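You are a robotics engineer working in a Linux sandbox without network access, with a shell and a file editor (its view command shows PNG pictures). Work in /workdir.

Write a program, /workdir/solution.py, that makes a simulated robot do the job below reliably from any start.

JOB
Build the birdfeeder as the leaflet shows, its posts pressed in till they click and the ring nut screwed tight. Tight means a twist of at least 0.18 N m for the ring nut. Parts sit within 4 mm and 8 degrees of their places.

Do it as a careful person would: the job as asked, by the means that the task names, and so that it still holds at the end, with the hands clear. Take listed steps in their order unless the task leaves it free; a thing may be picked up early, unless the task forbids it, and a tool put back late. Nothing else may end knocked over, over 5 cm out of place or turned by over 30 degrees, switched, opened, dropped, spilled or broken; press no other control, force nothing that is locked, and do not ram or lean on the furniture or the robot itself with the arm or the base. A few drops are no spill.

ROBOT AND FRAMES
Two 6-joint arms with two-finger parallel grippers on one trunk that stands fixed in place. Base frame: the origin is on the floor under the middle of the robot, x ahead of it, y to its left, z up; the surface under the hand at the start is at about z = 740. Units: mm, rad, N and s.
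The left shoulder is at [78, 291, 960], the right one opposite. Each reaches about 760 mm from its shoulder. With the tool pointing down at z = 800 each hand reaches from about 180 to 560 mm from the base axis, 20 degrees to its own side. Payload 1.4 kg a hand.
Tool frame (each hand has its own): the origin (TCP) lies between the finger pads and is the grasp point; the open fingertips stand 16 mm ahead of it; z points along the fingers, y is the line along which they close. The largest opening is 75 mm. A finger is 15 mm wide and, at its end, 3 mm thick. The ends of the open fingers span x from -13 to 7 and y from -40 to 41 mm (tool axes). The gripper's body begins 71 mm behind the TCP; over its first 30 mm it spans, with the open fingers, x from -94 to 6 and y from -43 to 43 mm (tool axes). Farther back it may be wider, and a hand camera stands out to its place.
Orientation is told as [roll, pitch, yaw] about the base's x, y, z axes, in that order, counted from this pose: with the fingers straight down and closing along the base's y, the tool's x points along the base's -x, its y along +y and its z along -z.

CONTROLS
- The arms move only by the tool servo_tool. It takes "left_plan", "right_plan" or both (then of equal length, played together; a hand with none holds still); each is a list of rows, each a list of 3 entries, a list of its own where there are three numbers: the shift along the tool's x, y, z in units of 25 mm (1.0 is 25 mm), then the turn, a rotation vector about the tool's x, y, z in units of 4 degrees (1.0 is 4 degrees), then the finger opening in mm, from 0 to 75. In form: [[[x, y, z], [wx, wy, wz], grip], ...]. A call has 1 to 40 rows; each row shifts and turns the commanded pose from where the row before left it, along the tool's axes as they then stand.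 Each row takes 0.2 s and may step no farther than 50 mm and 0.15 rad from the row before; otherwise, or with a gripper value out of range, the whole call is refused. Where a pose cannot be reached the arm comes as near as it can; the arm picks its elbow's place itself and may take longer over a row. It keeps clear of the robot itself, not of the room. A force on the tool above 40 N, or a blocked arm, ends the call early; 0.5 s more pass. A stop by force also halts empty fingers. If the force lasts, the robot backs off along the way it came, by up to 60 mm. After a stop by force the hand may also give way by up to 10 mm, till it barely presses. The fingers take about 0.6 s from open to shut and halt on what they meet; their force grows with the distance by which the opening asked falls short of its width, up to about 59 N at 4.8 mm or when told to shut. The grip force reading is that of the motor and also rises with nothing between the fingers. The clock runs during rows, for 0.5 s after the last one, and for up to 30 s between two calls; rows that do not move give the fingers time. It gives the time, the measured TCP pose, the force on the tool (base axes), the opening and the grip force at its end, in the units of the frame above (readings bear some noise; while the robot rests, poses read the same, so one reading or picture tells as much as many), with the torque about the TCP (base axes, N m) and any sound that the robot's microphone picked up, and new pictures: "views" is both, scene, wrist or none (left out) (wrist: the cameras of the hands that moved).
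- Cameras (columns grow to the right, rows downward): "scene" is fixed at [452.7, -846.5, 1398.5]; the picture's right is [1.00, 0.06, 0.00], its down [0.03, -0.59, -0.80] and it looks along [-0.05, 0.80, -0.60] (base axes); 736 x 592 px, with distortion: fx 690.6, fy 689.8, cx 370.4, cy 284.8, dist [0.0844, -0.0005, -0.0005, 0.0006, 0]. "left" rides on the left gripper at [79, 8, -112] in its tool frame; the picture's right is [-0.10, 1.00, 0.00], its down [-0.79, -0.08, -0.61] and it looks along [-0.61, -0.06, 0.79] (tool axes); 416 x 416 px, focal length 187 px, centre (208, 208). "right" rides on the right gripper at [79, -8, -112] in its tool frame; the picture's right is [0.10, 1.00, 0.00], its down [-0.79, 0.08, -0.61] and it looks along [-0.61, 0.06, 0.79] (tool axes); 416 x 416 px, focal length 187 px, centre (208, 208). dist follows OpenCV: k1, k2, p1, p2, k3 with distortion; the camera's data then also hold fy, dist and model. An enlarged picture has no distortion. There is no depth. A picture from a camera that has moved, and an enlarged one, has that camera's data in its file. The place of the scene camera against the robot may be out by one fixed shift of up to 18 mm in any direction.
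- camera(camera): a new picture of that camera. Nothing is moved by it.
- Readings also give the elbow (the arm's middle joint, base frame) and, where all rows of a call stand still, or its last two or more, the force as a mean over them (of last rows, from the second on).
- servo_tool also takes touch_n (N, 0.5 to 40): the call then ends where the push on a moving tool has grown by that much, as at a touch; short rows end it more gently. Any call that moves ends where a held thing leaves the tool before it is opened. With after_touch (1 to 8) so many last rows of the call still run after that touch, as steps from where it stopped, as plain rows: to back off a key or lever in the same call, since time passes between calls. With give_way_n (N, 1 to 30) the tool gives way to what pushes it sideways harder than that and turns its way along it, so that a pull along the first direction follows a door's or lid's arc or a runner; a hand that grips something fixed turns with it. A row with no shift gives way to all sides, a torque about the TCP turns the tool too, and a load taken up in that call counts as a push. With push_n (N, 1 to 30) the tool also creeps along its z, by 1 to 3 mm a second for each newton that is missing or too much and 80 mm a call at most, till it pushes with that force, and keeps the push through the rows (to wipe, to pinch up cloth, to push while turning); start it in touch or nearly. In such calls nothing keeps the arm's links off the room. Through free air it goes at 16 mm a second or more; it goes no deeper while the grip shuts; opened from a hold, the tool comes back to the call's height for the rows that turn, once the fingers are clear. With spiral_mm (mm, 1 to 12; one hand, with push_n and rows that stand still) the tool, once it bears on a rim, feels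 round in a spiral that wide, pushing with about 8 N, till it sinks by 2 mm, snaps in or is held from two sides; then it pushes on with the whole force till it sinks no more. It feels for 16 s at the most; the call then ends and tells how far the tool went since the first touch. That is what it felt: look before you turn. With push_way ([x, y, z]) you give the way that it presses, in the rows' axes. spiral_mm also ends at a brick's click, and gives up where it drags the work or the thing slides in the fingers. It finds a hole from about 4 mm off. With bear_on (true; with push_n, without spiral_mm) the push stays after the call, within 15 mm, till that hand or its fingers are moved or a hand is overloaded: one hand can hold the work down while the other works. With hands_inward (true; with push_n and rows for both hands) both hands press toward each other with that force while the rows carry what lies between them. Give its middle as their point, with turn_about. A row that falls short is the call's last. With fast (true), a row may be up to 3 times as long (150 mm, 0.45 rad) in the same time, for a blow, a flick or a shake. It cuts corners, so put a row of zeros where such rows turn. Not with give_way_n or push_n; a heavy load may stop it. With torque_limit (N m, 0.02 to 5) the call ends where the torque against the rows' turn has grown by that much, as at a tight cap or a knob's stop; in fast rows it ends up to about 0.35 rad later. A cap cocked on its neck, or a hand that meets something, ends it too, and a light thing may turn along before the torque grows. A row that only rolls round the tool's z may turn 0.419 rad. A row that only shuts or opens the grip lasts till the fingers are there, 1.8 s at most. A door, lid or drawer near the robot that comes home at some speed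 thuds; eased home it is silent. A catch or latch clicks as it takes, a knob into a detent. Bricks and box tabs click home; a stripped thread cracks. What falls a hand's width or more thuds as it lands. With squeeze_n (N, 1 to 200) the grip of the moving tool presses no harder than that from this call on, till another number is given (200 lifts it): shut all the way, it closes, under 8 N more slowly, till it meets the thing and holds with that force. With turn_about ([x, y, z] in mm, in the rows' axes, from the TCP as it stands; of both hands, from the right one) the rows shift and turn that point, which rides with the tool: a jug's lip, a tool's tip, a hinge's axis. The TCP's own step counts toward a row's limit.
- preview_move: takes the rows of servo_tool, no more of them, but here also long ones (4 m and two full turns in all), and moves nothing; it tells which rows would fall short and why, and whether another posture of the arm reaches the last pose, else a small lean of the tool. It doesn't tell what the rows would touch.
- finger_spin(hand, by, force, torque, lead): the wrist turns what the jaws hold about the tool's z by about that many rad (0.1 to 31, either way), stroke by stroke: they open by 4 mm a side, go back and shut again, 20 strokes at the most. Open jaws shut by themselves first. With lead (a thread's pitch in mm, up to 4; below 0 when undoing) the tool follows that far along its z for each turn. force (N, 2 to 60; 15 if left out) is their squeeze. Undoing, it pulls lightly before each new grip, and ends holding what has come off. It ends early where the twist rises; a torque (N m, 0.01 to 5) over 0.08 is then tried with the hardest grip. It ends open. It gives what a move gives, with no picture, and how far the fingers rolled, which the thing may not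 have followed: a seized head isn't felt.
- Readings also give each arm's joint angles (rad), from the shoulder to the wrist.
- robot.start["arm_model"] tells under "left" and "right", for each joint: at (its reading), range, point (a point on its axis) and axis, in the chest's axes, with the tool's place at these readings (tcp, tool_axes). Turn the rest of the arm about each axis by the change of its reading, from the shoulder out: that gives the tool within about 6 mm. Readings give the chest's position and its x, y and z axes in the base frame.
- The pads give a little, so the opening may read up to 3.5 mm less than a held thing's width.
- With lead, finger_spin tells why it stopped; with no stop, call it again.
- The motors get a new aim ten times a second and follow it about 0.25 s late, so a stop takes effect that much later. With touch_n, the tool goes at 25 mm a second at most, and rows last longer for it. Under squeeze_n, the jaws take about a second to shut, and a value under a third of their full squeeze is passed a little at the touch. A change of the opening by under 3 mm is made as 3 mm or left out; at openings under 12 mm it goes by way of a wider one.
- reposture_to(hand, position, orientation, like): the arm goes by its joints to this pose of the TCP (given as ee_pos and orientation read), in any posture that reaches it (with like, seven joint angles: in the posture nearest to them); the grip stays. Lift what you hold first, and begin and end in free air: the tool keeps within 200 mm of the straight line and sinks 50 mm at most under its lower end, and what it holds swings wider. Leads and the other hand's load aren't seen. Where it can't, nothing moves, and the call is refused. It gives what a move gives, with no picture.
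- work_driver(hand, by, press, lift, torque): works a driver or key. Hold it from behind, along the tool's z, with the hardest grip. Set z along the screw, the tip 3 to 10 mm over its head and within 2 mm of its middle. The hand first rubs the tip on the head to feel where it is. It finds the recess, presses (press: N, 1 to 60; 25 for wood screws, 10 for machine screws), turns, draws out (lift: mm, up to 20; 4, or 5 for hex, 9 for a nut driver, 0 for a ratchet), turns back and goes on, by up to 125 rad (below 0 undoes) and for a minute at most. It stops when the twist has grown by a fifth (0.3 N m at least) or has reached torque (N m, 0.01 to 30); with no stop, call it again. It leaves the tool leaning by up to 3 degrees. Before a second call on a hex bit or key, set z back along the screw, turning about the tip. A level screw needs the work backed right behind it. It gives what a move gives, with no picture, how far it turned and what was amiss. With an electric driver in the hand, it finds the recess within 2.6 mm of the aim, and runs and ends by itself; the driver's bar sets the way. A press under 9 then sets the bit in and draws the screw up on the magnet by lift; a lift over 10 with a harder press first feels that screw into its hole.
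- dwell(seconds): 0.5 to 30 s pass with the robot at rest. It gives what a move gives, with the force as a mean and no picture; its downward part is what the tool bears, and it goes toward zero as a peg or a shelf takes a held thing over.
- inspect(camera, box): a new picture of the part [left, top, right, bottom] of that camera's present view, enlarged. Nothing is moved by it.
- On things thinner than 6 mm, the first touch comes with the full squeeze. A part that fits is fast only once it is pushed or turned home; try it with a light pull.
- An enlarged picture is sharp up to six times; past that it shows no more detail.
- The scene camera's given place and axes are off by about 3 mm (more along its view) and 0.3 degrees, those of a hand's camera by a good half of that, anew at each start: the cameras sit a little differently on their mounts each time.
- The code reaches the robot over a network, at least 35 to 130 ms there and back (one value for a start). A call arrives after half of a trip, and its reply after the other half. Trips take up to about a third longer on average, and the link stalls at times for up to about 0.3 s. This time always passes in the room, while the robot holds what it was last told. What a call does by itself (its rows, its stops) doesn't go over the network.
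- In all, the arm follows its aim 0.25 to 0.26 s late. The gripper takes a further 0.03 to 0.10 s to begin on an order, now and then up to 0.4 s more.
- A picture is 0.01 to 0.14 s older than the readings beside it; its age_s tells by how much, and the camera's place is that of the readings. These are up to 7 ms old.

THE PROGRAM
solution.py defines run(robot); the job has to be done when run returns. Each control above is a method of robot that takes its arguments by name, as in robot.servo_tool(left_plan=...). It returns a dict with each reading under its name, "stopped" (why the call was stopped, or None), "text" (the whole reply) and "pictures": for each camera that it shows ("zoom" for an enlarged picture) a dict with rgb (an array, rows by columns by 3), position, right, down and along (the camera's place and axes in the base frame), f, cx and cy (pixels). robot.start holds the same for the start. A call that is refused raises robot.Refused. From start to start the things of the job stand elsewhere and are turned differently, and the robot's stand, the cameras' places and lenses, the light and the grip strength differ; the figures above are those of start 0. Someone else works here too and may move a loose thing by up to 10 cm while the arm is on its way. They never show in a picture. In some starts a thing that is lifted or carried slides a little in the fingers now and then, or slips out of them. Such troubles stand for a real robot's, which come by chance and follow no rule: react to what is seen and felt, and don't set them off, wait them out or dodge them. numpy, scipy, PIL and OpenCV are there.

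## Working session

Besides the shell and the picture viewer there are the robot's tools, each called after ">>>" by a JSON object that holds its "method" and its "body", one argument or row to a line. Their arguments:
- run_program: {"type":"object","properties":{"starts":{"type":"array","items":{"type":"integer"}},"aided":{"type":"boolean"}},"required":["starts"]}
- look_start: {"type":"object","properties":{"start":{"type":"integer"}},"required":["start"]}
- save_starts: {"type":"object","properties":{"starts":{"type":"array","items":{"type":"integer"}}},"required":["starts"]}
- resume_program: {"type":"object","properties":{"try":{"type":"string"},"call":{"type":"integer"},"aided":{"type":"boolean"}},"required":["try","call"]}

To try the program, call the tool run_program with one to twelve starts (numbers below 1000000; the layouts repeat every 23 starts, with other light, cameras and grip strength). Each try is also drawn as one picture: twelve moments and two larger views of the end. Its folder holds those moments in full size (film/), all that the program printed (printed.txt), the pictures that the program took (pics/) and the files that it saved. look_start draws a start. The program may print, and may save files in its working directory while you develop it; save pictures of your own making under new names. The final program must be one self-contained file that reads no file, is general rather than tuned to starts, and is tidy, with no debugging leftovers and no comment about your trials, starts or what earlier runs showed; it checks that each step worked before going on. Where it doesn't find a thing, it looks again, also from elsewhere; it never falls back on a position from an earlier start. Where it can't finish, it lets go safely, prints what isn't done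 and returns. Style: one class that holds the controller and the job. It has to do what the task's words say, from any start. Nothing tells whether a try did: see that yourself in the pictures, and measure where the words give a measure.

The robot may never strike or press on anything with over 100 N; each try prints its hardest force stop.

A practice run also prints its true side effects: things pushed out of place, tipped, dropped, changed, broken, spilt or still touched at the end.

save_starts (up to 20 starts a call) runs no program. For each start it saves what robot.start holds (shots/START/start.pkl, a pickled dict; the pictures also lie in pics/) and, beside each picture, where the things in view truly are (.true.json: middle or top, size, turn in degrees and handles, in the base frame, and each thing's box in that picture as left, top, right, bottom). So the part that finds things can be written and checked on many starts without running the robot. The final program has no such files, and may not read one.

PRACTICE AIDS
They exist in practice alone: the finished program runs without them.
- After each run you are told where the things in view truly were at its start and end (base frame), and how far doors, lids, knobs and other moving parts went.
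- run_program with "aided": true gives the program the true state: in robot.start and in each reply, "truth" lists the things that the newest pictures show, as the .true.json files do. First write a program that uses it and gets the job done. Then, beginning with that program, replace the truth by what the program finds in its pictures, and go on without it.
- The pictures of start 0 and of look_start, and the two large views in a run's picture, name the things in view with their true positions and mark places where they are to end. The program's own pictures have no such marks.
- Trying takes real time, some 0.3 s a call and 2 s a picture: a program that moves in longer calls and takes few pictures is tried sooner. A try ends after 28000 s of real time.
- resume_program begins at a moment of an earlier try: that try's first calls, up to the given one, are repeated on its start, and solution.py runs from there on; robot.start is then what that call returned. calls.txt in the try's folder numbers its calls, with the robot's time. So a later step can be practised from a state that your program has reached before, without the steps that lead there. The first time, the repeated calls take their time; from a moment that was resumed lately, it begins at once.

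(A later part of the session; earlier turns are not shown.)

```bash
cd /workdir && cat src/f_*.py
```

```text
    # ------------------------------------------------------------ measuring parts

    def measure(self, arm, thing):
        """Finds anew, from close by, where a thing is that is to be taken. If it is gone from there, looks for it."""
        body, middle = thing.holder or thing, SHAPES[thing.kind].middle
        shape, parts = self.whole(body)
        view = self.look_at(arm, body.kind, [body.pose], 10)
        view = shadowless(view) if thing.kind == 'nut' else view
        aloft = thing.grip is not None
        tilt = 5 if aloft else {'nut': 10, 'rack': 1}.get(body.kind, 2)
        found = locate([view], shape, body.pose if aloft else rested(body.kind, body.pose), (8, 8, 3, tilt, tilt, 6),
                       self.screens(*parts), carry(inv(body.pose) @ thing.pose, middle), 12)
        if thing.kind == 'nut':
            found = fit([view], shape, rested('nut', found.pose), (3, 3, 0.3, 0.3, 0.3, 3), self.screens(thing), 6)
        if found.quality > 0.55 and found.count > 25:
            self.move(body, found.pose)
            if body is not thing:
                body, found = thing, locate([view], SHAPES[thing.kind], thing.pose, (0.5, 0.5, 0.5, 2, 2, 1),
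                                            self.screens(thing), np.zeros(3), 1)
        if found.quality < 0.5 and found.seen > 40:
            if not aloft:
                self.refind(body, arm)
            raise RuntimeError('the %s was not where it had been' % body.kind)

    def fit_feeder(self, view, spread, anchor, slide):
        """Fits the base, with the posts that are fast in it, to a view; slide is how many mm to search.
        For a load that goes on above the roof, it is the end of the rod that counts."""
        shape, parts = self.whole(self.base)
        loads = [(SHAPES[arm.load.kind], self.load_pose(arm)) for arm in self.arms if arm.load]
        found = locate([view], shape, self.base.pose, spread, self.screens(*parts) + loads, anchor, slide)
        if loads and shape.low[2] > RIM and slide < 10:
            end = fit([view], ROD_END, found.pose, (0.4, 0.4, 0.1, 0.1, 0.1, 0.1), self.screens(self.base) + loads, 0, anchor)
            found.pose = end.pose if end.quality > 0.55 and end.count > 12 else found.pose
        return found

    def base_seen(self, arm, point):
        """Where this arm's camera has the base, with most care for a point in the base's frame."""
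        points = np.array([(125 * i, 125 * j, 10) for i, j in CORNERS] + [point + (0, 0, 20)])
        found = self.fit_feeder(self.look(arm, carry(self.base.pose, points)), (10, 10, 4, 1.3, 1.3, 3), point, 18)
        if found.quality < 0.6 or found.count < 50:
            raise RuntimeError('the base was not where it had been')
        return found.pose

    def load_pose(self, arm):
        return self.tool(arm) @ inv(arm.load.grip)

    def close_up(self, arm, plan):
        """A picture of the load and of the guide below it."""
        points = np.vstack([carry(self.load_pose(plan.arm), np.vstack(hulls(SHAPES[plan.thing.kind]))),
                            carry(self.base.pose, plan.mouth - (0, 0, 20))])
        if plan.thing.kind == 'roof':
            points = np.vstack([points, carry(self.base.pose, [(90 * i, 90 * j, 0) for i, j in CORNERS])])
        return self.look(arm, padded(points, 12))

    def fit_load(self, plan, view, start, spread, usual, reaches=NEAR):
        """Fits the load's pose in the tool's frame to a view. Where the quality falls short of the usual one,
        the load may have slid or swung between the fingers."""
        back, shape = inv(self.tool(plan.arm)), SHAPES[plan.thing.kind]
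        view = Record(**{**vars(view), 'camera': back @ view.camera, 'balls': placed_balls(back, view.balls)})
        screens, anchor = [(other, back @ where) for other, where in self.standing()], plan.grip[:3, 3]
        best = first = fit([view], shape, start, spread, screens, 0, anchor, reaches)
        for k in range(90):
            slide, swing, enough = (2.3 * k ** 0.5, 0.1, usual - 0.07) if k < 50 else (k % 7, 0.7, min(usual - 0.07, 0.62))
            if first.seen < 25 or best.quality > enough:
                break
            slid = (shift(slide * cos(2.4 * k), 0, slide * sin(2.4 * k)) @ about(1, swing * sin(1.7 * k)) @ start
                    @ about(2, radians(3 * spread[3]) * sin(2.9 * k)))
            best = max(best, fit([view], shape, slid, spread, screens, 6, anchor, FAR), key=worth)
        best = best if worth(best) > 1.15 * worth(first) else first
        return best if best.quality > 0.5 and best.count > 15 else fit([], shape, start, spread, anchor=anchor)

    def squared(self, plan, load):
        """A pose of the load in the tool's frame, without what the flat pads don't allow. A round part may roll."""
        anchor = shift(*plan.grip[:3, 3])
        planned = inv(plan.grip) @ anchor
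        step = gap(planned, load @ anchor)
        roll = about(2, step[3:] @ load[:3, 2] * (KINDS[plan.thing.kind].play > 1))
        return nudged(planned, step * (1, 0, 1, 0, 1, 0), planned[:3, 3]) @ inv(anchor) @ roll

    def side_view(self, plan):
        """The other hand's picture of the load, placed by the feeder in it, and the fit that places it."""
        view = self.close_up(self.other(plan.arm), plan)
        view.camera = self.base.pose @ plan.eye
        found = self.fit_feeder(view, (1.5, 1.5, 1, 0.15, 0.15, 0.5), plan.mouth, 4)
        if found.quality < 0.5:
            found = self.fit_feeder(view, (5, 5, 3, 1, 1, 2), plan.mouth, 12)
        if found.quality < 0.45:
            raise RuntimeError('the feeder is not where it had been')
        plan.eye = inv(found.pose) @ view.camera
        view.camera = self.base.pose @ plan.eye
        return view, found

    def measure_load(self, plan):
        """Finds how the load stands to its place. Each hand's camera tells what lies across its line of sight."""
        arm, thing, play = plan.arm, plan.thing, KINDS[plan.thing.kind].play
        own, tool, start = self.close_up(arm, plan), self.tool(arm), self.squared(plan, inv(thing.grip))
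        base = self.fit_feeder(own, (2.5, 2.5, 2, 0.2, 0.2, 0.5), plan.mouth, 5)
        if base.quality < 0.45 or base.count < 20 or thing.kind == 'roof':
            if base.seen > 80 and thing.kind != 'roof':
                raise RuntimeError('the feeder is not where it had been')
            base = fit([], SHAPES['base'], self.base.pose, (6, 6, 4, 0.5, 0.5, 0.5), anchor=plan.mouth)
        self.move(self.base, base.pose)
        spread, loose = (2.5, 0.3, 2.5, play, 2, play), (5, 5, 5, 1 + play, 3, 1 + play)
        held = self.fit_load(plan, own, start, spread, plan.usual[0], CLOSE if plan.gauged else NEAR)
        if plan.eye is None:
            if not plan.gauged or norm(gap(start, held.pose)[:3]) > 4:
                thing.grip = inv(held.pose)
            plan.usual[0] = max(held.quality, 0.7)
            return
        side, placing = self.side_view(plan)
        seen = self.fit_load(plan, side, start if plan.gauged else self.squared(plan, held.pose), loose, plan.usual[1])
        if not seen.count and (not held.count or not base.count):
            raise RuntimeError('the %s cannot be seen in the hand' % thing.kind)
        foot = (tool @ held.pose)[:3, 3]
        bias = np.diag(np.r_[[0.3] * 3, radians([play] * 3)] ** 2)
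        of_base, of_eye = doubt_at(base, foot), doubt_at(placing, foot) + depth_doubt(side, foot, 3) + bias

        def joint(near, far):
            of_load, miss = doubt_at(near, foot, tool) + depth_doubt(own, foot, 1.5), gap(tool @ near.pose, tool @ far.pose)
            pull = np.linalg.solve(of_base + of_load + of_eye + doubt_at(far, foot, tool), miss) * bool(far.count)
            return Record(base=nudged(base.pose, -of_base @ pull, foot), load=nudged(tool @ near.pose, of_load @ pull, foot),
                          value=1.3 * worth(near) / (worth(held) + 1) + worth(far) / (worth(seen) + 1) - pull @ miss / 30,
                          discord=pull @ miss, qualities=[max(near.quality, 0.7), max(far.quality, 0.7)],DBG=(near,far))

        options = [joint(held, seen)]
        if options[0].discord > 8:
            ray = unit(held.pose[:3, 3] - arm.mount[:3, 3])
            options += [joint(self.fit_load(plan, own, self.squared(plan, pose), spread, 0, CLOSE), seen)
                        for pose in (start, seen.pose, inv(tool) @ options[0].load)]
            options += [joint(held, self.fit_load(plan, side, shift(*ray * depth) @ held.pose, loose, 0, CLOSE))
                        for depth in range(-6, 7, 2)]
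        best = max(options, key=lambda option: option.value)
        self.DBG=(options,best,base,placing,own,side)
        self.move(self.base, best.base)
        thing.grip, plan.gauged, plan.usual = inv(best.load) @ tool, True, best.qualities
        if norm((thing.grip - plan.grip)[:3, 3]) > 20:
            raise RuntimeError('the %s cannot be seen in the hand' % thing.kind)

    def lookouts(self, plan, height):
        """Poses of the other hand from which it sees the load from the side at this height, the best first."""
        arm, eye, kind = plan.arm, self.other(plan.arm), KINDS[plan.thing.kind]
        shape, where = SHAPES[plan.thing.kind], self.base.pose @ shift(z=height) @ plan.place
        tools = np.array([self.goal(plan, height) for height in (height, plan.release, kind.clear + 25)])
        if merit(arm.model, tools[:1], plan.width, self.obstacles())[0] == -np.inf:
            return []
        balls = arm_balls(arm.model, joints_for(arm.model, tools), hand_balls(arm.side, plan.width))
        own = unit(where[:3, 3] - (tools[0] @ arm.mount)[:3, 3])
        gazes = self.gazes(eye, where[:3, 3], (260, 310, 370, 440), range(-10, 80, 12), (-0.6, 0, 0.6), alone=True)
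        steepness = 0.3 if plan.mouth[2] < POST_TOP else 0
        values, lens, others = np.zeros(len(gazes)), self.lens(eye), np.vstack(balls)
        for k, tool in enumerate(gazes):
            mine = arm_balls(eye.model, joints_for(eye.model, tool), hand_balls(eye.side, 75))
            room = (cdist(mine[:, :3], others[:, :3]) - mine[:, 3:] - others[:, 3]).min()
            view = Record(**{**vars(lens), 'camera': tool @ eye.mount}, balls=balls[0], rgb=np.zeros((PICTURE, PICTURE)))
            ray = where[:3, 3] - view.camera[:3, 3]
            angle = norm(np.cross(unit(ray), own))
            if room > 25 and unit(ray)[2] < -steepness and angle > 0.4:
                seen = len(samples(view, shape, where, self.standing())[0])
                values[k] = min(room / 25 - 1, 1) * (seen > 20) * seen * angle * np.sqrt(np.hypot(*ray[:2])) / norm(ray)
        return gazes[np.argsort(-values)[:np.count_nonzero(values)]]

    def watch(self, plan, gazes):
        """Brings the other hand to the first of the poses from which it can make out the base."""
        eye = self.other(plan.arm)
        for tool in self.random.permutation(gazes[:20])[:3] if self.failures else gazes[:12:4]:
            try:
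                self.travel(eye, tool)
                plan.eye = inv(self.base_seen(eye, plan.mouth)) @ self.lens(eye).camera
                return
            except RuntimeError:
                continue
        if len(gazes) and self.failures < 3:
            raise RuntimeError('the %s cannot be watched' % plan.thing.kind)
        self.park(eye)

    # ------------------------------------------------------------ taking and placing

    def plan(self, things, places, kind=None, bonus=0, without=(), arms=None):
        """The best way to take one of the things and to bring it to one of the places in the base's frame."""
        best = Record(value=-np.inf, thing=None)
        for thing, arm in product(things, arms or self.arms):
            obstacles, ways = self.obstacles(None, thing, *without), ways_to_take(thing.kind, thing.pose, not kind)
            taking = pick_merits(arm.model, ways, thing.kind, thing.pose,
                                 obstacles if thing.grip is None else self.obstacles(arm, thing))
            good = np.flatnonzero(taking > -np.inf)
            if len(good) and len(places):
                placing, release = place_merits(arm.model, ways.grips[good], ways.widths[good],
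                                                self.base.pose @ places, obstacles, kind)
                value = taking[good, None] + placing + bonus + self.whim((len(good), 1))
                i, j = np.unravel_index(value.argmax(), value.shape)
                if value[i, j] > best.value:
                    best = Record(value=value[i, j], thing=thing, arm=arm, pick=ways.picks[good[i]], place=places[j],
                                  grip=ways.grips[good[i]], width=ways.widths[good[i]], release=release[i, j],
                                  relay=kind is None)
        return best

    def whim(self, size):
        """Chance values that grow with the setbacks, so that a way that failed isn't chosen again and again."""
        return 0.7 * self.failures * self.random.normal(size=size)

    def free_spots(self, thing, aloft=False):
        """Poses in the base's frame where the thing could lie as it lay, or be held upright in the air."""
        shape = SHAPES[thing.kind]
        heights, ideal = ((150, 210), (340, 60)) if aloft else ((10,), (380, 250))
        spots = np.array(list(product(range(260, 561, 50), range(-520, 521, 65), TABLE + np.array(heights))))
        room = np.min([distance(other, carry(inv(where), spots)) for other, where in self.standing(thing)], 0)
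        spots = spots[room > norm(shape.high - shape.low) / 2 + 25]
        spots = spots[np.argsort(norm(np.abs(spots[:, :2]) - ideal, axis=1))[:16]]
        rest = np.eye(4) if aloft else rested(thing.kind, thing.pose)
        rest, spots = shift(*-carry(rest, shape.middle) * (1, 1, aloft)) @ rest, spots * (1, 1, aloft)
        return (inv(self.base.pose) @ shift(*spots.T)[:, None] @ yaws(360, 30) @ rest).reshape(-1, 4, 4)

    def stopovers(self, thing, places, carrier):
        """Poses to which an arm may bring the thing so that it can be taken on to one of the places, and how well.
        A perch can't stand by itself, so it is passed to the other hand in the air."""
        aloft, obstacles = thing.kind == 'perch', self.obstacles(None, thing)
        spots = self.free_spots(thing, aloft)
        ways, onward = ways_to_take(thing.kind, self.base.pose @ spots[0]), np.full(len(spots), -np.inf)
        for arm in [self.other(carrier)] if aloft else self.arms:
            placing = place_merits(arm.model, ways.grips, ways.widths, self.base.pose @ places, obstacles,
                                   thing.kind)[0].max(1) - ways.costs
            good = np.argsort(-placing)[:min(np.isfinite(placing).sum(), 40)]
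            taking = place_merits(arm.model, ways.picks[good], ways.widths[good] + 5, self.base.pose @ spots, obstacles)[0]
            onward = np.maximum(onward, (taking + placing[good, None]).max(0, initial=-np.inf))
        good = np.argsort(-onward)[:min(np.isfinite(onward).sum(), 150 if aloft else 40)]
        return spots[good], onward[good]

    def approach(self, plan):
        """Brings the open fingers round the thing. Returns the pose that they were meant to reach."""
        arm, thing = plan.arm, plan.thing
        arm.opening = opening_for(plan.width)
        above = headroom(thing.kind, thing.pose, thing.pose @ plan.pick)
        self.travel(arm, shift(z=max(above + 15, HOVER)) @ thing.pose @ plan.pick)
        for attempt in range(5):
            self.measure(arm, thing)
            tool = thing.pose @ plan.pick
            if attempt and norm((tool - self.tool(arm))[:2, 3]) < 1.5 + 0.5 * attempt:
                break
            if not attempt:
                self.reach(arm, shift(z=above + 9) @ tool, 12)
            self.step(arm, shift(z=above) @ tool, 12 if attempt else 0, 0.9)
        if above > 16:
            self.step(arm, shift(z=8) @ tool)
        tips = carry(tool, [(7, 0, 16), (-6, 0, 16)])[:, 2].min()
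        if tips < TABLE + 3:
            self.step(arm, shift(z=TABLE - 1 - tips) @ tool)
        for _ in range(3):
            if (self.tool(arm) - tool)[2, 3] > 1.2:
                self.step(arm, tool)
        return tool

    def grasp(self, plan):
        arm, thing = plan.arm, plan.thing
        tool = self.approach(plan)
        self.set_fingers(arm, 0, 12 if thing.kind == 'cup' else 200)
        self.play(arm, [arm.aim] * 2)
        if not self.holding(plan):
            thing.lost = thing.holder is None and thing.grip is None
            raise RuntimeError('the %s was not gripped well' % thing.kind)
        thing.grip = plan.grip @ shift(*(inv(tool) @ self.tool(arm))[:3, 3] * (1, 0, 1))
        self.task, arm.load, self.other(arm).load, thing.holder = plan, thing, None, None

    def take(self, plan):
        arm = plan.arm
        self.park(self.other(arm))
        self.grasp(plan)
        above = shift(z=HOVER) @ self.tool(arm)
        if self.glide(arm, shift(z=18) @ arm.aim, 6) or self.reach(arm, above) or not self.holding(plan):
            raise RuntimeError('the %s did not come up with the hand' % plan.thing.kind)

    def hand_over(self, plan):
        """Holds the load out, and takes it with the other hand."""
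        giver, taker, thing = plan.arm, self.other(plan.arm), plan.thing
        self.park(taker)
        self.travel(giver, self.goal(plan, 0))
        thing.pose = self.load_pose(giver)
        onward = self.plan([thing], np.vstack(self.places(thing.kind)), thing.kind, arms=[taker])
        if not onward.thing:
            raise RuntimeError('the other hand cannot take the %s' % thing.kind)
        self.grasp(onward)
        self.set_fingers(giver, plan.width + 12)
        self.reach(giver, self.tool(giver) @ shift(z=-60), 10)

    def holding(self, plan):
        return max(plan.width - 4.5, 1) < self.width(plan.arm) < plan.width + 3

    def goal(self, plan, height):
        """The tool's pose with the load so high above its place."""
        return self.base.pose @ shift(z=height) @ plan.place @ plan.thing.grip

    def offset(self, plan):
        """Where the load's foot is, from its place, in the base's axes."""
        return (inv(self.base.pose) @ self.load_pose(plan.arm) - plan.place)[:3, 3]

    def line_up(self, plan):
        """Brings the load over its guide, and the other hand to where it sees both from the side."""
        arm, kind = plan.arm, KINDS[plan.thing.kind]
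        plan.mouth = carry(plan.place, (0, 0, SHAPES[plan.thing.kind].low[2] + kind.mouth))
        plan.eye, plan.gauged, plan.usual, plan.clicks = None, False, [0.95, 0.95], self.clicks
        self.park(self.other(arm))
        for height in (kind.mouth + 5, kind.clear + 50, kind.clear + 110):
            gazes = self.lookouts(plan, height)
            if len(gazes):
                break
        self.travel(arm, self.goal(plan, max(height * bool(len(gazes)), kind.clear + 20)))
        if not self.holding(plan):
            raise RuntimeError('the %s has left the hand' % plan.thing.kind)
        if plan.thing.kind != 'roof':
            self.move(self.base, self.base_seen(arm, plan.mouth))
        self.watch(plan, gazes)
        self.measure_load(plan)
        if height > kind.clear + 20:
            plan.eye = None
        arm.free_height = self.goal(plan, kind.clear + 20)[2, 3]
        self.step(arm, self.goal(plan, kind.mouth + 9))
        self.measure_load(plan)

    def enter(self, plan):
        """Brings the load into the mouth of its guide."""
        arm, mouth, inside = plan.arm, KINDS[plan.thing.kind].mouth, KINDS[plan.thing.kind].inside
        self.step(arm, self.goal(plan, mouth + 2.5))
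        for attempt in range(24):
            if not self.holding(plan):
                break
            self.measure_load(plan)
            if norm(self.offset(plan)[:2]) < 0.8 + 0.1 * attempt:
                aim = arm.aim
                self.glide(arm, shift(z=inside - 2.5 - self.offset(plan)[2]) @ aim, 5, touch_n=8)
                if self.offset(plan)[2] < inside:
                    return
                self.play(arm, [shift(z=height) @ aim for height in (12, 12, 6, 0)])
            else:
                self.step(arm, self.goal(plan, mouth + 2.5), 12, 0.8)
        raise RuntimeError('the %s does not go in' % plan.thing.kind)

    def lower(self, plan):
        """Slides the load down its guide, to where it is let go, and rocks it where it catches.
        The roof is always rocked, so that its boss drops into the frame."""
        arm, kind = plan.arm, plan.thing.kind
        lag = joints_for(arm.plain, arm.aim) - joints_for(arm.model, self.goal(plan, self.offset(plan)[2]))

        def aims(height, sway, turn):
            loads = np.array([shift(sway * sin(a), sway * sin(2 * a), height) @ plan.place @ about(2, turn * sin(a))
                              for a in np.linspace(0, 2 * pi, 13)])
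            return links(arm.plain, joints_for(arm.model, self.base.pose @ loads @ plan.thing.grip) + lag)[3]

        def home():
            return self.clicks > plan.clicks or self.offset(plan)[2] < plan.release + (5 if kind == 'post' else 2)

        for attempt in range(6):
            self.glide(arm, aims(plan.release - 2 - 1.5 * attempt, 0, 0)[0], 6, touch_n=12)
            if kind == 'roof' or not home():
                self.play(arm, aims(self.offset(plan)[2] - 3, 0 if home() else 2 + attempt / 2,
                                    radians(KINDS[kind].play + 1)))
            if not self.holding(plan):
                break
            if home():
                return
        raise RuntimeError('the %s does not slide home' % kind)

    def press(self, plan):
        """Presses the load down till there has been a further click, and keeps the soft wrist from swerving."""
        arm, start = plan.arm, plan.arm.aim
        for _ in range(9):
            step = winding(arm.model, self.joints(arm), self.load_pose(arm)[:3, 3], (0, 0, -4))
            step += self.lack(arm, self.goal(plan, self.offset(plan)[2])) * (0, 0, 0, 0.7, 0.7, 0.7)
            if self.clicks > plan.clicks or self.creep(arm, step):
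                break
        self.glide(arm, start, 5)
        return self.clicks > plan.clicks

    def let_go(self, plan, holder):
        arm, thing = plan.arm, plan.thing
        away = self.goal(plan, KINDS[thing.kind].clear + 20 if holder else HOVER)
        self.set_fingers(arm, max(plan.width + 7, KINDS[thing.kind].berth if holder else 0))
        self.play(arm, [arm.aim] * 2)
        arm.load, thing.grip, thing.holder, thing.pose = None, None, holder, self.base.pose @ plan.place
        self.reach(arm, away, 12)

    def seated(self, plan):
        """Whether a part that was let go can be seen in its place, by one hand or the other."""
        shape, thing = BARREL if plan.thing.kind == 'nut' else SHAPES[plan.thing.kind], plan.thing
        for attempt, arm in enumerate([plan.arm, self.other(plan.arm)] * 2):
            if attempt > 1:
                self.park(self.other(arm))
                if not self.face(arm, carry(thing.pose, shape.high * (0, 0, 1) + (0, 0, 8)), (240, 290, 340), 10):
                    continue
                self.move(self.base, self.base_seen(arm, plan.place[:3, 3]))
            elif attempt and plan.eye is None:
                continue
            view = self.look(arm, padded(carry(thing.pose, np.vstack(hulls(shape))), 14))
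            if attempt == 1:
                view.camera = self.base.pose @ plan.eye
            found = locate([view], shape, thing.pose, (2, 2, 2, 1, 1, 1), self.standing(thing), shape.middle, 3)
            if found.quality > 0.6 and found.count >= 15 and norm(found.pivot - carry(thing.pose, shape.middle)) < 6:
                return True
        return False

    def set_down(self, plan):
        """Lays the load on the table."""
        self.travel(plan.arm, self.goal(plan, HOVER))
        self.reach(plan.arm, self.goal(plan, 14), 12)
        self.step(plan.arm, self.goal(plan, 6))
        self.step(plan.arm, self.goal(plan, 0))
        self.let_go(plan, None)
```

```bash
cd /workdir && cat src/g_*.py src/h_*.py; cat dev/ed.py
```

```text
    # ------------------------------------------------------------ screwing the nut

    def nut_height(self, arm, nut):
        """Finds anew where the feeder's top is, and how high the nut stands above the washer.
        Returns None if the nut doesn't show upright on the rod."""
        seat = np.array([0, 0, WASHER_TOP])
        view = self.look(arm, carry(self.base.pose, [seat + (30 * i, 30 * j, z) for i, j in CORNERS for z in (-40, 25)]))
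        found = self.fit_feeder(view, (4, 4, 2, 0.7, 0.7, 3), seat, 8)
        if found.quality < 0.4:
            raise RuntimeError('the roof cannot be made out')
        self.move(self.base, found.pose)
        found = max((locate([view], BARREL, self.base.pose @ shift(z=WASHER_TOP + height), (0.7, 0.7, 2, 1, 1, 0.1),
                            [], np.zeros(3), 1) for height in (0, 3, 6)), key=lambda result: result.count * result.quality)
        if found.quality < 0.5:
            return None
        nut.pose = found.pose
        return (inv(self.base.pose) @ nut.pose)[2, 3] - WASHER_TOP

    def follow(self, arm, joints, **options):
        return self.play(arm, links(arm.plain, np.array(joints))[3], **options)

    def twist(self, arm):
        return self.reading[arm.name + '_torque'][2]

    def rehearse(self, arm, joints):
        """Makes a stroke with open fingers. Returns, along it, the joints' lag and the twist that friction feigns."""
        lags, twists = [np.zeros(6)], []
        for aim in joints:
            self.follow(arm, [aim + lags[-1]])
            lags.append(aim + lags[-1] - self.joints(arm))
            twists.append(self.twist(arm))
        return np.array(lags[1:]), np.array(twists)

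    def tighten(self, arm, aims, twists):
        """Turns on step by step with the hardest grip. Returns whether the twist was reached."""
        self.set_fingers(arm, 0)
        felt = [0]
        for aim, friction in zip(aims, twists):
            self.follow(arm, [aim])
            felt.append(self.twist(arm) - friction)
            if min(felt[-2:]) > TWIST:
                return True
        return False

    def screw(self, nut):
        """Screws the nut down and tight, stroke by stroke. The strokes keep their axis, lest they drag the feeder
        along. After setbacks, a nut that may sit cocked is given a few light strokes to right it."""
        foot = carry(self.base.pose, (0, 0, WASHER_TOP))
        (_, tools), arm = max(((widest_stroke(arm.model, foot, self.obstacles(None, nut)), arm) for arm in self.arms),
                              key=lambda option: option[0][0])
        self.park(self.other(arm))
        arm.opening = STROKE_OPENING
        self.travel(arm, shift(*foot + (0, 0, 40)) @ tools[0])
        self.move(self.base, self.base_seen(arm, np.array([0, 0, WASHER_TOP])))
        self.reach(arm, shift(*nut.pose[:3, 3] + (0, 0, 3)) @ tools[0], 12)
        self.nut_height(arm, nut)
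        axis = nut.pose[:3, 3].copy()
        joints = joints_for(arm.model, shift(*axis) @ tools)
        lags, twists = self.rehearse(arm, joints)
        newton = np.array([winding(arm.model, aim, axis, (0, 0, -1)) for aim in joints])
        tight, snug, blind = False, False, 0
        for _ in range(45):
            self.set_fingers(arm, STROKE_OPENING)
            self.follow(arm, joints[norm((joints - self.joints(arm)) * LEVERS, axis=1).argmin()::-1])
            height = self.nut_height(arm, nut)
            blind = blind + 1 if height is None else 0
            if tight or blind > (4 if self.failures > 1 else 1):
                break
            miss = nut.pose[:3, 3] - axis
            axis += miss * np.r_[[1 - 6 / max(norm(miss[:2]), 6)] * 2, 1]
            joints = joints_for(arm.model, shift(*axis) @ tools)
            self.follow(arm, (joints + lags)[:2])
            self.set_fingers(arm, 0, 15)
            if not blind and height < (1.5 if snug else 0.2):
                tight = self.tighten(arm, (joints + lags + 7 * newton)[2:], twists[2:])
                self.glide(arm, arm.read, 5)
            else:
                snug = self.follow(arm, (joints + lags + 2 * newton)[2:], torque_limit=0.25)
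        self.reach(arm, shift(z=45) @ self.tool(arm), 12)
        if blind:
            raise RuntimeError('the nut cannot be seen on the rod')
        if not tight or height > 1.2:
            raise RuntimeError('the nut is not screwed down tight')

    # ------------------------------------------------------------ the whole job

    def places(self, kind):
        """For each seat for this kind of part that is still empty, the poses in which a part fits it."""
        taken = [thing.pose[:2, 3] for thing in self.all_of(kind) if thing.holder is self.base]
        return [seat @ KINDS[kind].turns for seat in seats(kind)
                if all(norm((self.base.pose @ seat)[:2, 3] - spot) > 10 for spot in taken)]

    def choose(self, kind):
        """What to do next with a part of this kind. The far and the awkward seats are filled first, and a part
        is kept back for a seat that it can only be taken to once the other parts are out of the way.
        A perch that lies on its side goes first, while there is a choice of seats."""
        loose, places = [thing for thing in self.all_of(kind) if thing.holder is not self.base], self.places(kind)
        fallen = [thing for thing in loose if kind == 'perch' and thing.pose[2, 2] < 0.7]
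        plans = [self.plan([] if fallen else loose, turns, kind) for turns in places]
        kept = [self.plan(loose, turns, kind, without=loose).thing
                for turns, plan in zip(places, plans) if not plan.thing and not fallen]
        free = [thing for thing in loose if not any(thing is other for other in kept)]
        for options in [self.plan(free, turns, kind) for turns in places if len(free) < len(loose)], plans:
            if any(plan.thing for plan in options):
                return min((plan for plan in options if plan.thing),
                           key=lambda plan: plan.value - 0.05 * (self.base.pose @ plan.place)[0, 3])
        for thing in fallen or [thing for thing in loose if thing.holder is None]:
            relays = []
            for arm in self.arms:
                spots, onward = self.stopovers(thing, np.vstack(places), arm)
                relays.append(self.plan([thing], spots, bonus=onward, arms=[arm]))
            if any(plan.thing for plan in relays):
                return max(relays, key=lambda plan: plan.value)
        raise RuntimeError('the %s cannot be brought to its place' % kind)

    def redirect(self, plan, places, kind=None, bonus=0):
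        """Sends the load to the best of the places, now that it is known how it lies in the fingers."""
        value, release = place_merits(plan.arm.model, plan.thing.grip[None], np.array([plan.width]),
                                      self.base.pose @ places, self.obstacles(), kind)
        value = value[0] + bonus + self.whim(len(places))
        if np.isfinite(value).any():
            plan.place, plan.release, plan.relay = places[value.argmax()], release[0, value.argmax()], kind is None
        return np.isfinite(value).any()

    def replan(self, plan):
        """Chooses anew where the load is to go: to a seat or, if that keeps failing, to where it can be taken afresh."""
        kind, places = plan.thing.kind, np.vstack(self.places(plan.thing.kind))
        if (self.failures < 4 or kind == 'pane') and self.redirect(plan, places, kind):
            return
        if kind != 'pane':
            spots, onward = self.stopovers(plan.thing, places, plan.arm)
            self.redirect(plan, spots, bonus=onward)

    def put_in(self, plan):
        kind = plan.thing.kind
        self.line_up(plan)
        self.enter(plan)
        self.lower(plan)
        if kind == 'post' and not any(self.press(plan) for _ in range(3)):
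            self.flaws.append('a post did not click')
        self.let_go(plan, self.base)
        if not self.seated(plan):
            if self.strayed(plan.thing):
                raise RuntimeError('the %s did not stay in its place' % kind)
            self.flaws.append('a %s could not be seen in its place' % kind)

    def install(self, kind):
        """Takes a part of this kind and brings it to its seat, or to where it can be taken better."""
        if not self.places(kind):
            return
        if any(arm.load for arm in self.arms):
            if self.failures:
                self.find_base(self.other(self.task.arm))
            self.replan(self.task)
        else:
            lost = [thing for thing in self.things if thing.lost]
            if not self.search(['base', 'rack', kind], lost[0].pose[:2, 3] if lost else (400, 0)):
                raise RuntimeError('a %s cannot be found' % kind)
            self.task = self.choose(kind)
            self.take(self.task)
        (self.put_in if not self.task.relay else self.hand_over if kind == 'perch' else self.set_down)(self.task)

    def fill(self, kind):
        """Fills all the seats for this kind of part."""
        for _ in range(2 * len(seats(kind)) + 5):
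            if not self.places(kind):
                return
            self.persist(self.install, kind)
        raise GivenUp()

    def fasten(self):
        """Screws the nut tight. After setbacks, first makes sure of the feeder and that the nut is still on it."""
        if self.failures:
            self.find_base(self.free_arm(self.base.pose[:3, 3]))
        if self.failures > 1 and self.all_of('nut'):
            self.strayed(self.all_of('nut')[0])
        self.fill('nut')
        self.screw(self.all_of('nut')[0])

    def withdraw(self):
        """Lays down what a hand still holds, and brings both hands clear."""
        if any(arm.load for arm in self.arms):
            self.park(self.other(self.task.arm))
            if not self.redirect(self.task, self.free_spots(self.task.thing)):
                self.task.thing.grip = self.task.grip
                raise RuntimeError('there is no place to lay the %s down' % self.task.thing.kind)
            self.set_down(self.task)
        for arm in self.arms:
            self.park(arm)

    def recover(self):
        """Brings the hands into free air after a step has failed, and notes a load that is gone."""
        for arm in self.arms:
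            thing = arm.load
            if thing and not self.holding(self.task):
                thing.pose, thing.lost = rested(thing.kind, self.load_pose(arm)), True
                thing.grip = arm.load = None
            elif thing and norm((thing.grip - self.task.grip)[:3, 3]) > 12:
                thing.grip = self.task.grip
            if not arm.load and arm.opening < 1 < self.width(arm):
                self.set_fingers(arm, opening_for(self.width(arm)))
            rise = arm.free_height - self.tool(arm)[2, 3]
            if rise > 10:
                self.reach(arm, shift(z=rise) @ self.tool(arm), 10, touch_n=20)

    def persist(self, step, *arguments):
        """Tries a step till it works, and gives up after several setbacks."""
        for self.failures in range(7):
            try:
                return step(*arguments)
            except (RuntimeError, ValueError, IndexError, cv2.error, self.robot.Refused) as trouble:
                print('Setback: %s.' % trouble)
                self.recover()
        raise GivenUp()

    def build(self):
        try:
            self.persist(self.survey)
            for kind in KINDS:
                self.fill(kind)
            self.persist(self.fasten)
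        except GivenUp:
            self.flaws += ['%d of the parts "%s" not put in' % (len(self.places(kind)), kind)
                           for kind in KINDS if self.places(kind)] if self.all_of('base') else ['nothing is built']
            self.flaws.append('the ring nut is not screwed tight')
        try:
            self.persist(self.withdraw)
        except GivenUp:
            self.flaws.append('the hands are not drawn back')
        print('Not done: %s.' % '; '.join(self.flaws) if self.flaws else 'The birdfeeder is built.')


def run(robot):
    Builder(robot).build()
def ed(f,*pairs):
    p='/workdir/src/'+f; s=open(p).read()
    for a,b in zip(pairs[::2],pairs[1::2]):
        assert s.count(a)==1,(f,s.count(a),a[:80]); s=s.replace(a,b)
    open(p,'w').write(s)
def between(f,a,b,new):
    p='/workdir/src/'+f; s=open(p).read(); assert s.count(a)==1,(f,a); i=s.index(a); j=s.index(b,i) if b else len(s); open(p,'w').write(s[:i]+new+s[j:])
```

```bash
cd /workdir && cat dev/replay.py dev/st.py dev/x_job.py | cut -c1-220; cat build.sh; ls runs/050_start29/state | head -5; ls runs/050_start29/v | sed -n 200,204p
```

```text
"""replay recorded measure_load calls with the present code: python3 dev/replay.py RUNPREFIX start:kind[:call[:limit]] ..."""
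exec(open('/workdir/dev/rp.py').read())
import re
def pk(run,n,pat):
    f=sorted(glob.glob('/workdir/runs/%s/v/%04d_%s.pkl'%(run,n,pat)),key=len); return [pickle.load(open(x,'rb')) for x in f]
def vec(t): return np.array(re.search(r'\[(.*?)\]',t)[1].split(),float)
def sequences(run):
    L=open('/workdir/runs/%s/log.txt'%run).read().split('\n'); out=[]; cur=None; kind=None; held=None
    for l in L:
        m=re.match(r'\[(\d+) \S+ \S+\] +(.*)',l)
        if not m: continue
        n,t=int(m[1]),m[2]
        if t.startswith('install ') and 'RAISED' not in t: kind=t.split()[1]; cur=None
        if t.startswith('held '): held=vec(t)
        if t.strip()=='line_up' and cur is None: cur=dict(kind=kind,ms=[],fits=[],state=None,watch=None,held=held); out.append(cur)
        if cur is None: continue
        if t.startswith('fit fit_feeder') and not cur['ms'] and cur['watch'] is None: cur['fits'].append(n)
        if t.startswith('eye '): cur['watch']=n
        if t.startswith('measure_load') and 'RAISED' not in t: cur['ms'].append(dict(n=n,out=''))
        if t.startswith('seen '): cur['ms'][-1].update(end=n,old=vec(t))
        if t.startswith('glide<enter'): cur['ms'][-1]['out']='try '+str(vec(t).round(1))
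        if t.strip()=='lower' and cur['ms']: cur['ms'][-1]['out']+=' IN'
        if t.startswith('lower RAISED'): cur['ms'][-1]['out']+=' STUCK'
        if t.startswith('CHECKPOINT') and cur['state'] is None: cur['state']=n
    return [c for c in out if c['ms'] and c['state'] and c['watch']]
def replay(run,c,limit=99,show=True,ims=None):
    b=at(run,c['state']); p=b.task; arm=p.arm; rows=[]
    if arm.load is None: return rows
    p.gauged=False; p.usual=[0.95,0.95]; p.thing.grip=inv(shift(*c['held'][:3])@inv(p.grip))
    w=pk(run,c['watch'],'fit_feeder_*')[-1]; p.eye=inv(w['pose'])@w['camera']
    if c['kind']!='roof': b.move(b.base,pk(run,c['fits'][0],'fit_feeder_*')[-1]['pose'])
    for m in c['ms'][:limit]:
        if 'end' not in m: continue
        if m['end']==m['n']+1: p.eye=None
        goto(b,m['n']); b.DBG=None; t=time.time()
        try: b.measure_load(p); err=''
        except RuntimeError as e: err=str(e)
        d=b.DBG; off=b.offset(p); a=p.grip[:3,3]; dg=g6(inv(p.grip)@shift(*a),inv(p.thing.grip)@shift(*a)); info=''
        if d:
            o,best,base,placing,own,side=d; near,far=best.DBG
            info='q %.2f/%d %.2f/%d|%.2f/%d %.2f/%d chi %.0f>%.0f #%d'%(base.quality,base.count,near.quality,near.count,placing.quality,placing.count,far.quality,far.count,o[0].discord,best.discord,[x is best for x in o]
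            if ims is not None:
                T=b.tool(arm); sh=SHAPES[c['kind']]; W=b.whole(b.base)[0]
                ims+=[draw(bright(own,.7),[(sh,T@near.pose),(W,base.pose)],2),draw(bright(side,.7),[(sh,T@far.pose),(W,base.pose)],2)]
        rows.append(dict(off=off,old=m['old'],err=err,dg=dg,out=m['out'],n=m['n'],info=info,run=run,kind=c['kind']))
        if show: print(run[-7:],c['kind'],m['n'],'new',off.round(1),'old',m['old'].round(1),'G',dg.round(1),err or info,m['out'],flush=True)
    return rows
if __name__=='__main__':
    np.set_printoptions(precision=1,suppress=True,linewidth=200,formatter={'float':lambda x:'%.1f'%x}); ims=[]
    for a in sys.argv[2:]:
        s,kind,*rest=a.split(':'); run=sys.argv[1]+'_start'+s
        for c in sequences(run):
            if kind in(c['kind'],'all') and (not rest or not rest[0] or c['ms'][0]['n']<=int(rest[0])<=c['ms'][-1]['n']+2): replay(run,c,int(rest[1]) if len(rest)>1 else 99,ims=ims if kind!='all' else None)
    if ims: tiles(ims[-12:])
exec(open('/workdir/dev/off.py').read())
exec(compile(''.join(open(f).read() for f in sorted(glob.glob('/workdir/src/[e-z]_*.py'))),'class','exec'))
def load(run,n):
    state,reading,start=pickle.load(open('/workdir/runs/%s/state/%s.pkl'%(run,n),'rb'))
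    b=Builder.__new__(Builder); b.__dict__.update(state); b.reading=reading; b.robot=Record(start=start); return b
_ti=Builder.install
def install(b,kind):
    b.p=b.task if any(a.load for a in b.arms) else None; r=_ti(b,kind); checkpoint('placed '+kind); return r
Builder.install=install
_take=Builder.grasp
def grasp(b,p): b.p=p; return _take(b,p)
Builder.grasp=grasp
wrap('line_up',lambda b,r,p:checkpoint('lined '+p.thing.kind)); wrap('install'); wrap('screw'); wrap('hand_over'); wrap('take'); wrap('withdraw')
for name in ('seated','strayed','redirect','find_base'): wrap(name,lambda b,r,*p:log('  ->',r))
_rec=Builder.recover
def recover(b):
    e=sys.exc_info()[1]
    if type(e) is not RuntimeError: log('BUG',traceback.format_exc())
    checkpoint('trouble'); b.trouble=getattr(b,'trouble',0)+1
    for a in b.arms: b.look(a)
    log('TROUBLE',e,[(t['name'],t['centre'],t.get('tilt')) for t in DEV.proxy.truth or [] if b.task and b.task.thing.kind in t['name']]); _rec(b)
Builder.recover=recover
wrap('nut_height',lambda b,r,*a:log('  h',r and round(r,2),b.base.pose[:2,3]))
_survey=Builder.survey
def run(robot):
    b,resumed=begin(robot)
    def survey(b):
        if not resumed: _survey(b); checkpoint('survey')
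    Builder.survey=survey
    try: b.build(); log('END',b.flaws)
    except Exception: log(traceback.format_exc()); print('EXC'); checkpoint('exc')
#!/bin/bash
# build.sh [experiment]  -> solution.py
cd /workdir
if [ -z "$1" ]; then cat src/[a-z]_*.py > solution.py; else cat src/[a-z]_*.py dev/tail.py dev/x_$1.py > solution.py; fi
python3 -m py_compile solution.py && wc -l solution.py
1009.pkl
1022.pkl
145.pkl
166.pkl
180.pkl
0261_fit_feeder_base_0.pkl
0262_fit_feeder_base_0.jpg
0262_fit_feeder_base_0.pkl
0264_fit_feeder_base_0.jpg
0264_fit_feeder_base_0.pkl
```

```bash
cd /workdir && cat dev/tail.py dev/rp.py /tmp/r3.py | cut -c1-220; cat dev/feas.py | cut -c1-200 | head -70
```

```text
# ================= dev =================
import pickle, time, os, traceback, sys
np.set_printoptions(precision=2,suppress=True,linewidth=170)
T0=time.time()
DEV=Record(b=None,proxy=None,views=[],moves=[])
def log(*a):
    with open('log.txt','a') as f: print('[%d %.0fs %.0fw]'%(DEV.proxy.n,DEV.b.reading['t'],time.time()-T0) if DEV.b else '',*a,file=f)
def draw(v,items,scale=1,obstacles=()):
    im=cv2.resize(v.rgb[...,::-1],None,fx=scale,fy=scale,interpolation=cv2.INTER_CUBIC)
    for sh,T in items:
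        P,uv,n=samples(v,sh,T,obstacles)
        if not len(P): continue
        d,w=nearest_edges(v,uv,n,2)
        for p,dd,ww in zip((uv+0.5)*scale-0.5,d,w):
            cv2.circle(im,tuple(np.round(p*16).astype(int).tolist()),14,(255,255,0) if abs(dd)<1.2 and ww>0.2 else (255,0,255),-1,cv2.LINE_AA,4)
    return im
def ty(T):
    z=T[:3,2]; y=T[:3,1]; yaw=np.arctan2(-y[0],y[1]); return '%d/%d/%d'%(np.degrees(yaw),np.degrees(np.arctan2(z[0]*cos(yaw)+z[1]*sin(yaw),-z[2])),np.degrees(np.arcsin(y[2])))
def g6(a,b): 
    g=gap(a,b); return np.r_[g[:3],np.degrees(g[3:])]
def p6(T): return np.r_[T[:3,3],np.degrees(turn_of(T))].round(1)
class Proxy:
    def __init__(s,robot,n=0): s._r=robot; s.n=n; s.start=robot.start; s.Refused=robot.Refused; s.truth=robot.start.get('truth')
    def __getattr__(s,name):
        f=getattr(s._r,name)
        def call(**k):
            s.n+=1; r=f(**k)
            if r.get('truth'): s.truth=r['truth']
            if name not in('inspect','camera'):
                extra=[l for l in r['text'].split('\n') if l.split(':')[0].strip() not in r and l.strip()]
                snd={k2:v for k2,v in r.items() if (not k2.startswith(('left','right','chest','t','pictures')) or 'reach' in k2 or 'slip' in k2 or 'slid' in k2) and v}
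                snd={k2:v for k2,v in snd.items() if not k2.startswith(('stopped in','hardest','stops so'))}
                if snd or extra: log('   reply',str(snd)[:260],extra)
                DEV.moves.append(dict(n=s.n,name=name,k=k,aims=[a.aim for a in DEV.b.arms],r={a:b for a,b in r.items() if a not in('pictures','text','truth')}))
            return r
        return call
_fit=fit; _locate=locate
def locate(views,shape,start,spread,obstacles=(),*a,**k):
    r=_locate(views,shape,start,spread,obstacles,*a,**k); kind=([n for n,s in SHAPES.items() if np.allclose(s.low,shape.low)]+['barrel' if shape is BARREL else 'capped' if shape is CAPPED_CROWN else 'crown'])[0]; who=sys
    if who not in('<genexpr>','<listcomp>'):
        log('  fit',who,kind,'q%.2f'%r.quality,r.count,g6(start,r.pose)); [keep(v,kind,shape,r,obstacles,who,i) for i,v in enumerate(views)]
    return r
def keep(v,kind,shape,r,obstacles,who,i=0):
    os.makedirs('v',exist_ok=True); name='v/%04d_%s_%s_%d'%(DEV.proxy.n,who,kind,i)
    while os.path.exists(name+'.jpg'): name+='b'
    cv2.imwrite(name+'.jpg',draw(v,[(shape,r.pose)],1,obstacles))
    pickle.dump(dict(png=cv2.imencode('.png',v.rgb)[1],f=v.f,centre=v.centre,camera=v.camera,balls=v.balls,pose=r.pose,quality=r.quality,count=r.count,kind=kind,things=[(t.kind,t.pose) for t in DEV.b.things if t.grip is 
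def checkpoint(tag=''):
    b=DEV.b; os.makedirs('state',exist_ok=True); log('CHECKPOINT',tag)
    pickle.dump(({k:v for k,v in b.__dict__.items() if k not in('robot','reading')},{k:v for k,v in b.reading.items() if k!='pictures'},DEV.proxy.start),open('state/%d.pkl'%DEV.proxy.n,'wb'))
    pickle.dump(DEV.moves,open('moves.pkl','wb'))
    print(DEV.proxy.n,b.reading['t'],*b.reading['left_ee_pos'],*b.reading['right_ee_pos'],file=open('state/index.txt','a'))
def begin(robot):
    DEV.proxy=Proxy(robot)
    if robot.start['t']>0.01:
        def far(l):
            v=[float(x) for x in l.split()[1:]]; return abs(v[0]-robot.start['t'])+norm(np.r_[robot.start['left_ee_pos'],robot.start['right_ee_pos']]-v[1:])
        import glob
        _,folder,n=min(((far(l),f.split('/')[3],l.split()[0]) for f in sorted(glob.glob('/workdir/runs/*/state/index.txt'))[::-1] for l in open(f)),key=lambda x:x[0])
        state,reading,start=pickle.load(open('/workdir/runs/%s/state/%s.pkl'%(folder,n),'rb'))
        b=Builder.__new__(Builder); b.__dict__.update(state); b.robot=DEV.proxy; b.reading={**reading,**{k:v for k,v in robot.start.items() if k in reading}}; DEV.proxy.start=start; DEV.proxy.n=int(n); DEV.b=b
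        log('resumed',folder,n,reading['t'],[g6(pose(reading[a.name+'_ee_pos']),pose(b.reading[a.name+'_ee_pos']))[:3] for a in b.arms])
        return b,True
    DEV.b=Builder(DEV.proxy); return DEV.b,False
def wrap(name,after=None):
    f=getattr(Builder,name)
    def g(self,*a,**k):
        log(name,*[getattr(x,'name',None) or getattr(x,'kind',None) or (x if isinstance(x,(str,int,float)) or (isinstance(x,list) and len(x) and isinstance(x[0],str)) else p6(x) if getattr(x,'shape',0)==(4,4) else '') fo
        try: r=f(self,*a,**k)
        except RuntimeError as e: log(name,'RAISED',e); raise
        if after: after(self,r,*a)
        return r
    setattr(Builder,name,g)
_identify=Builder.identify
def identify(self,arm,kind,rough):
    got=[]; global fit; f=fit
    def spy(*a,**k): r=_fit(*a,**k); got.append((r,a[0][0])); return r
    fit=spy
    try: r=_identify(self,arm,kind,rough)
    finally: fit=f
    if got:
        x,v=max(got,key=lambda g:g[0].count*g[0].quality**2+1000*hasattr(g[0],'score')); keep(v,kind,FULL_RACK if kind=='rack' else SHAPES[kind],x,self.standing(),'id')
        log('  identify',kind,'OK' if r else 'no','s%.2f/%.2f q%.2f'%(rough[0].score,getattr(x,'score',-1),x.quality),x.count,p6(x.pose))
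    else: log('  identify',kind,'nothing',p6(rough[0].pose))
    return r
Builder.identify=identify
for name in ('scan','search','calibrate','refind'): wrap(name)
NO_REFIND=True

def after_plan(b,r,*a):
    if r.value==-np.inf: return log('  no plan')
    log('  plan',r.arm.name,'v%.1f'%r.value,r.thing.pose[:2,3],ty(r.thing.pose@r.pick),'->',r.place[:2,3],ty(b.base.pose@r.place@r.grip),'rel',r.release,'grip',r.grip[:3,3])
wrap('plan',after_plan)
wrap('grasp',lambda b,r,p:log('  held',b.width(p.arm),g6(inv(p.grip),inv(p.thing.grip))))
wrap('line_up',lambda b,r,p:log('  offset',b.offset(p)))

def st(b,p,tag):
    arm=p.arm
    log(tag,b.offset(p),'rot',g6(b.goal(p,0),b.tool(arm))[3:],'F',b.reading[arm.name+'_contact_force'],'lag',(arm.aim-arm.read)[:3,3],'w',b.width(arm))
def spy(name):
    f=getattr(Builder,name)
    def g(self,arm,*a,**k):
        r=f(self,arm,*a,**k); p=getattr(self,'p',None)
        if p and p.arm is arm and arm.load is p.thing and norm(self.offset(p)[:2])<30: st(self,p,'    '+name+'<'+sys._getframe(1).f_code.co_name)
        return r
    setattr(Builder,name,g)
for name in ('creep','glide','step'): spy(name)
for name in ('enter','lower','press','let_go','set_down'): wrap(name,lambda b,r,*p:log('  ->',r))
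wrap('watch',lambda b,r,p,g:log('  NO EYE',len(g)) if p.eye is None else log('  eye',(b.base.pose@p.eye)[:3,3]-(b.base.pose@p.place)[:3,3],ty(b.tool(b.other(p.arm)))))
wrap('measure_load',lambda b,r,p:st(b,p,'  seen %s'%r))
"""replay a recorded run: b=at(run,state,n) gives a Builder whose robot returns the recorded replies from call n+1 on"""
exec(open('/workdir/dev/st.py').read())
def g6(a,b):
    g=gap(a,b); return np.r_[g[:3],np.degrees(g[3:])]
class Fake:
    Refused=KeyError
    def __init__(s,run,start):
        s.run=run; s.start=start; s.dir='/workdir/runs/'+run
        s.moves={m['n']:m for m in pickle.load(open(s.dir+'/moves.pkl','rb'))}
        calls=[l.split() for l in open(s.dir+'/calls.txt') if l.split()[0].isdigit()]
        pc=[int(c[0]) for c in calls if c[3] in('inspect','camera')]
        fs=sorted((f for f in glob.glob(s.dir+'/pics/*.png') if not f.split('/')[-1].startswith('000')),key=lambda f:int(f.split('/')[-1].split('_')[0]))
        assert len(pc)>=len(fs),(len(pc),len(fs))
        s.pics=dict(zip(pc[-len(fs):],fs)); s.n=0
    def picture(s,n):
        f=s.pics[n]; d=json.load(open(f[:-3]+'json')); d['rgb']=cv2.imread(f)[...,::-1].copy(); return d
    def servo_tool(s,**k):
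        s.n+=1; return {'stopped':None,'text':'',**s.moves[s.n]['r']}
    def camera(s,camera,box=None):
        s.n+=1; p=s.picture(s.n); return {'pictures':{'zoom':p,camera:p}}
    inspect=camera
def at(run,state,n=None):
    b=load(run,state); b.robot=Fake(run,b.robot.start); goto(b,state if n is None else n); return b
def goto(b,n):
    f=b.robot; f.n=n; m=f.moves[max(k for k in f.moves if k<=n)]; b.note({'stopped':None,'text':'',**m['r']})
def tiles(ims,per=4,size=400):
    ims=[cv2.resize(i,(size,size),interpolation=cv2.INTER_AREA) for i in ims]; ims+=[ims[0]*0]*(-len(ims)%per)
    cv2.imwrite('/workdir/pics/a.png',np.vstack([np.hstack(ims[k:k+per]) for k in range(0,len(ims),per)]))
def bright(v,g=0.55): return Record(**{**vars(v),'rgb':(255*(v.rgb/255.)**g).astype(np.uint8)})
exec(open('/workdir/dev/st.py').read())
b=load('050_start32',773)
nut=b.all_of('nut')[0]; print(nut.pose.round(2),b.base.pose[:2,3],np.degrees(yaw_of(b.base.pose)))
ways=ways_to_take('nut',nut.pose,True)
print(len(ways.picks))
for arm in b.arms:
    tools=nut.pose@ways.picks; q=joints_for(arm.model,tools); sp=leeway(q)
    for i in range(len(tools)):
        if sp[i]>0.0:
            op=opening_for(ways.widths[i]); balls=arm_balls(arm.model,q[i:i+1],hand_balls(arm.side,op))
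            obs=b.obstacles(None,nut)
            c=[clearance(balls,[o],30)[0] for o in obs]; names=[([n for n,s in SHAPES.items() if s is o[0]]+['chest'])[0] for o in obs]
            k=int(np.argmin(c)); own=clearance(balls,[(SHAPES['nut'],nut.pose)])[0]
            print(arm.name,ty(tools[i]),'w',ways.widths[i],'spare %.2f'%sp[i],names[k],'%.1f'%c[k],'table %.1f'%clearance(balls,[])[0],'own %.1f'%own)
exec(open('/workdir/dev/st.py').read())
def make(k):
    b=Builder.__new__(Builder); b.things=[]; b.failures=0; b.random=np.random.default_rng(0)
    b.arms=[Record(name=n,side=s,model=arm_model(s),plain=arm_model(s),load=None) for n,s in SIDE.items()]
    for kind,T in sorted(truth(k),key=lambda x:x[0]!='base'):
        if kind not in('post','pane'): b.add(kind,T)
    return b
def dry(b,kinds=KINDS):
    out=[]
    for kind in kinds:
        o=kind; t0=time.time()
        while b.places(kind) and any(t.holder is not b.base for t in b.all_of(kind)):
            try: p=b.choose(kind)
            except RuntimeError as e: o+=' FAIL'; break
            o+=' %s%s%d'%('R' if p.relay else '',p.arm.name[0],p.value)
            p.thing.pose,p.thing.holder=b.base.pose@p.place,None if p.relay else b.base
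        out.append(o+' (%.0fs)'%(time.time()-t0))
    return ' | '.join(out)
if __name__=='__main__':
    for k in map(int,sys.argv[1:]):
        b=make(k); print(k,dry(b),'stroke',[len(widest_stroke(a.model,carry(b.base.pose,(0,0,WASHER_TOP)),b.obstacles())[1]) for a in b.arms],flush=True)
```

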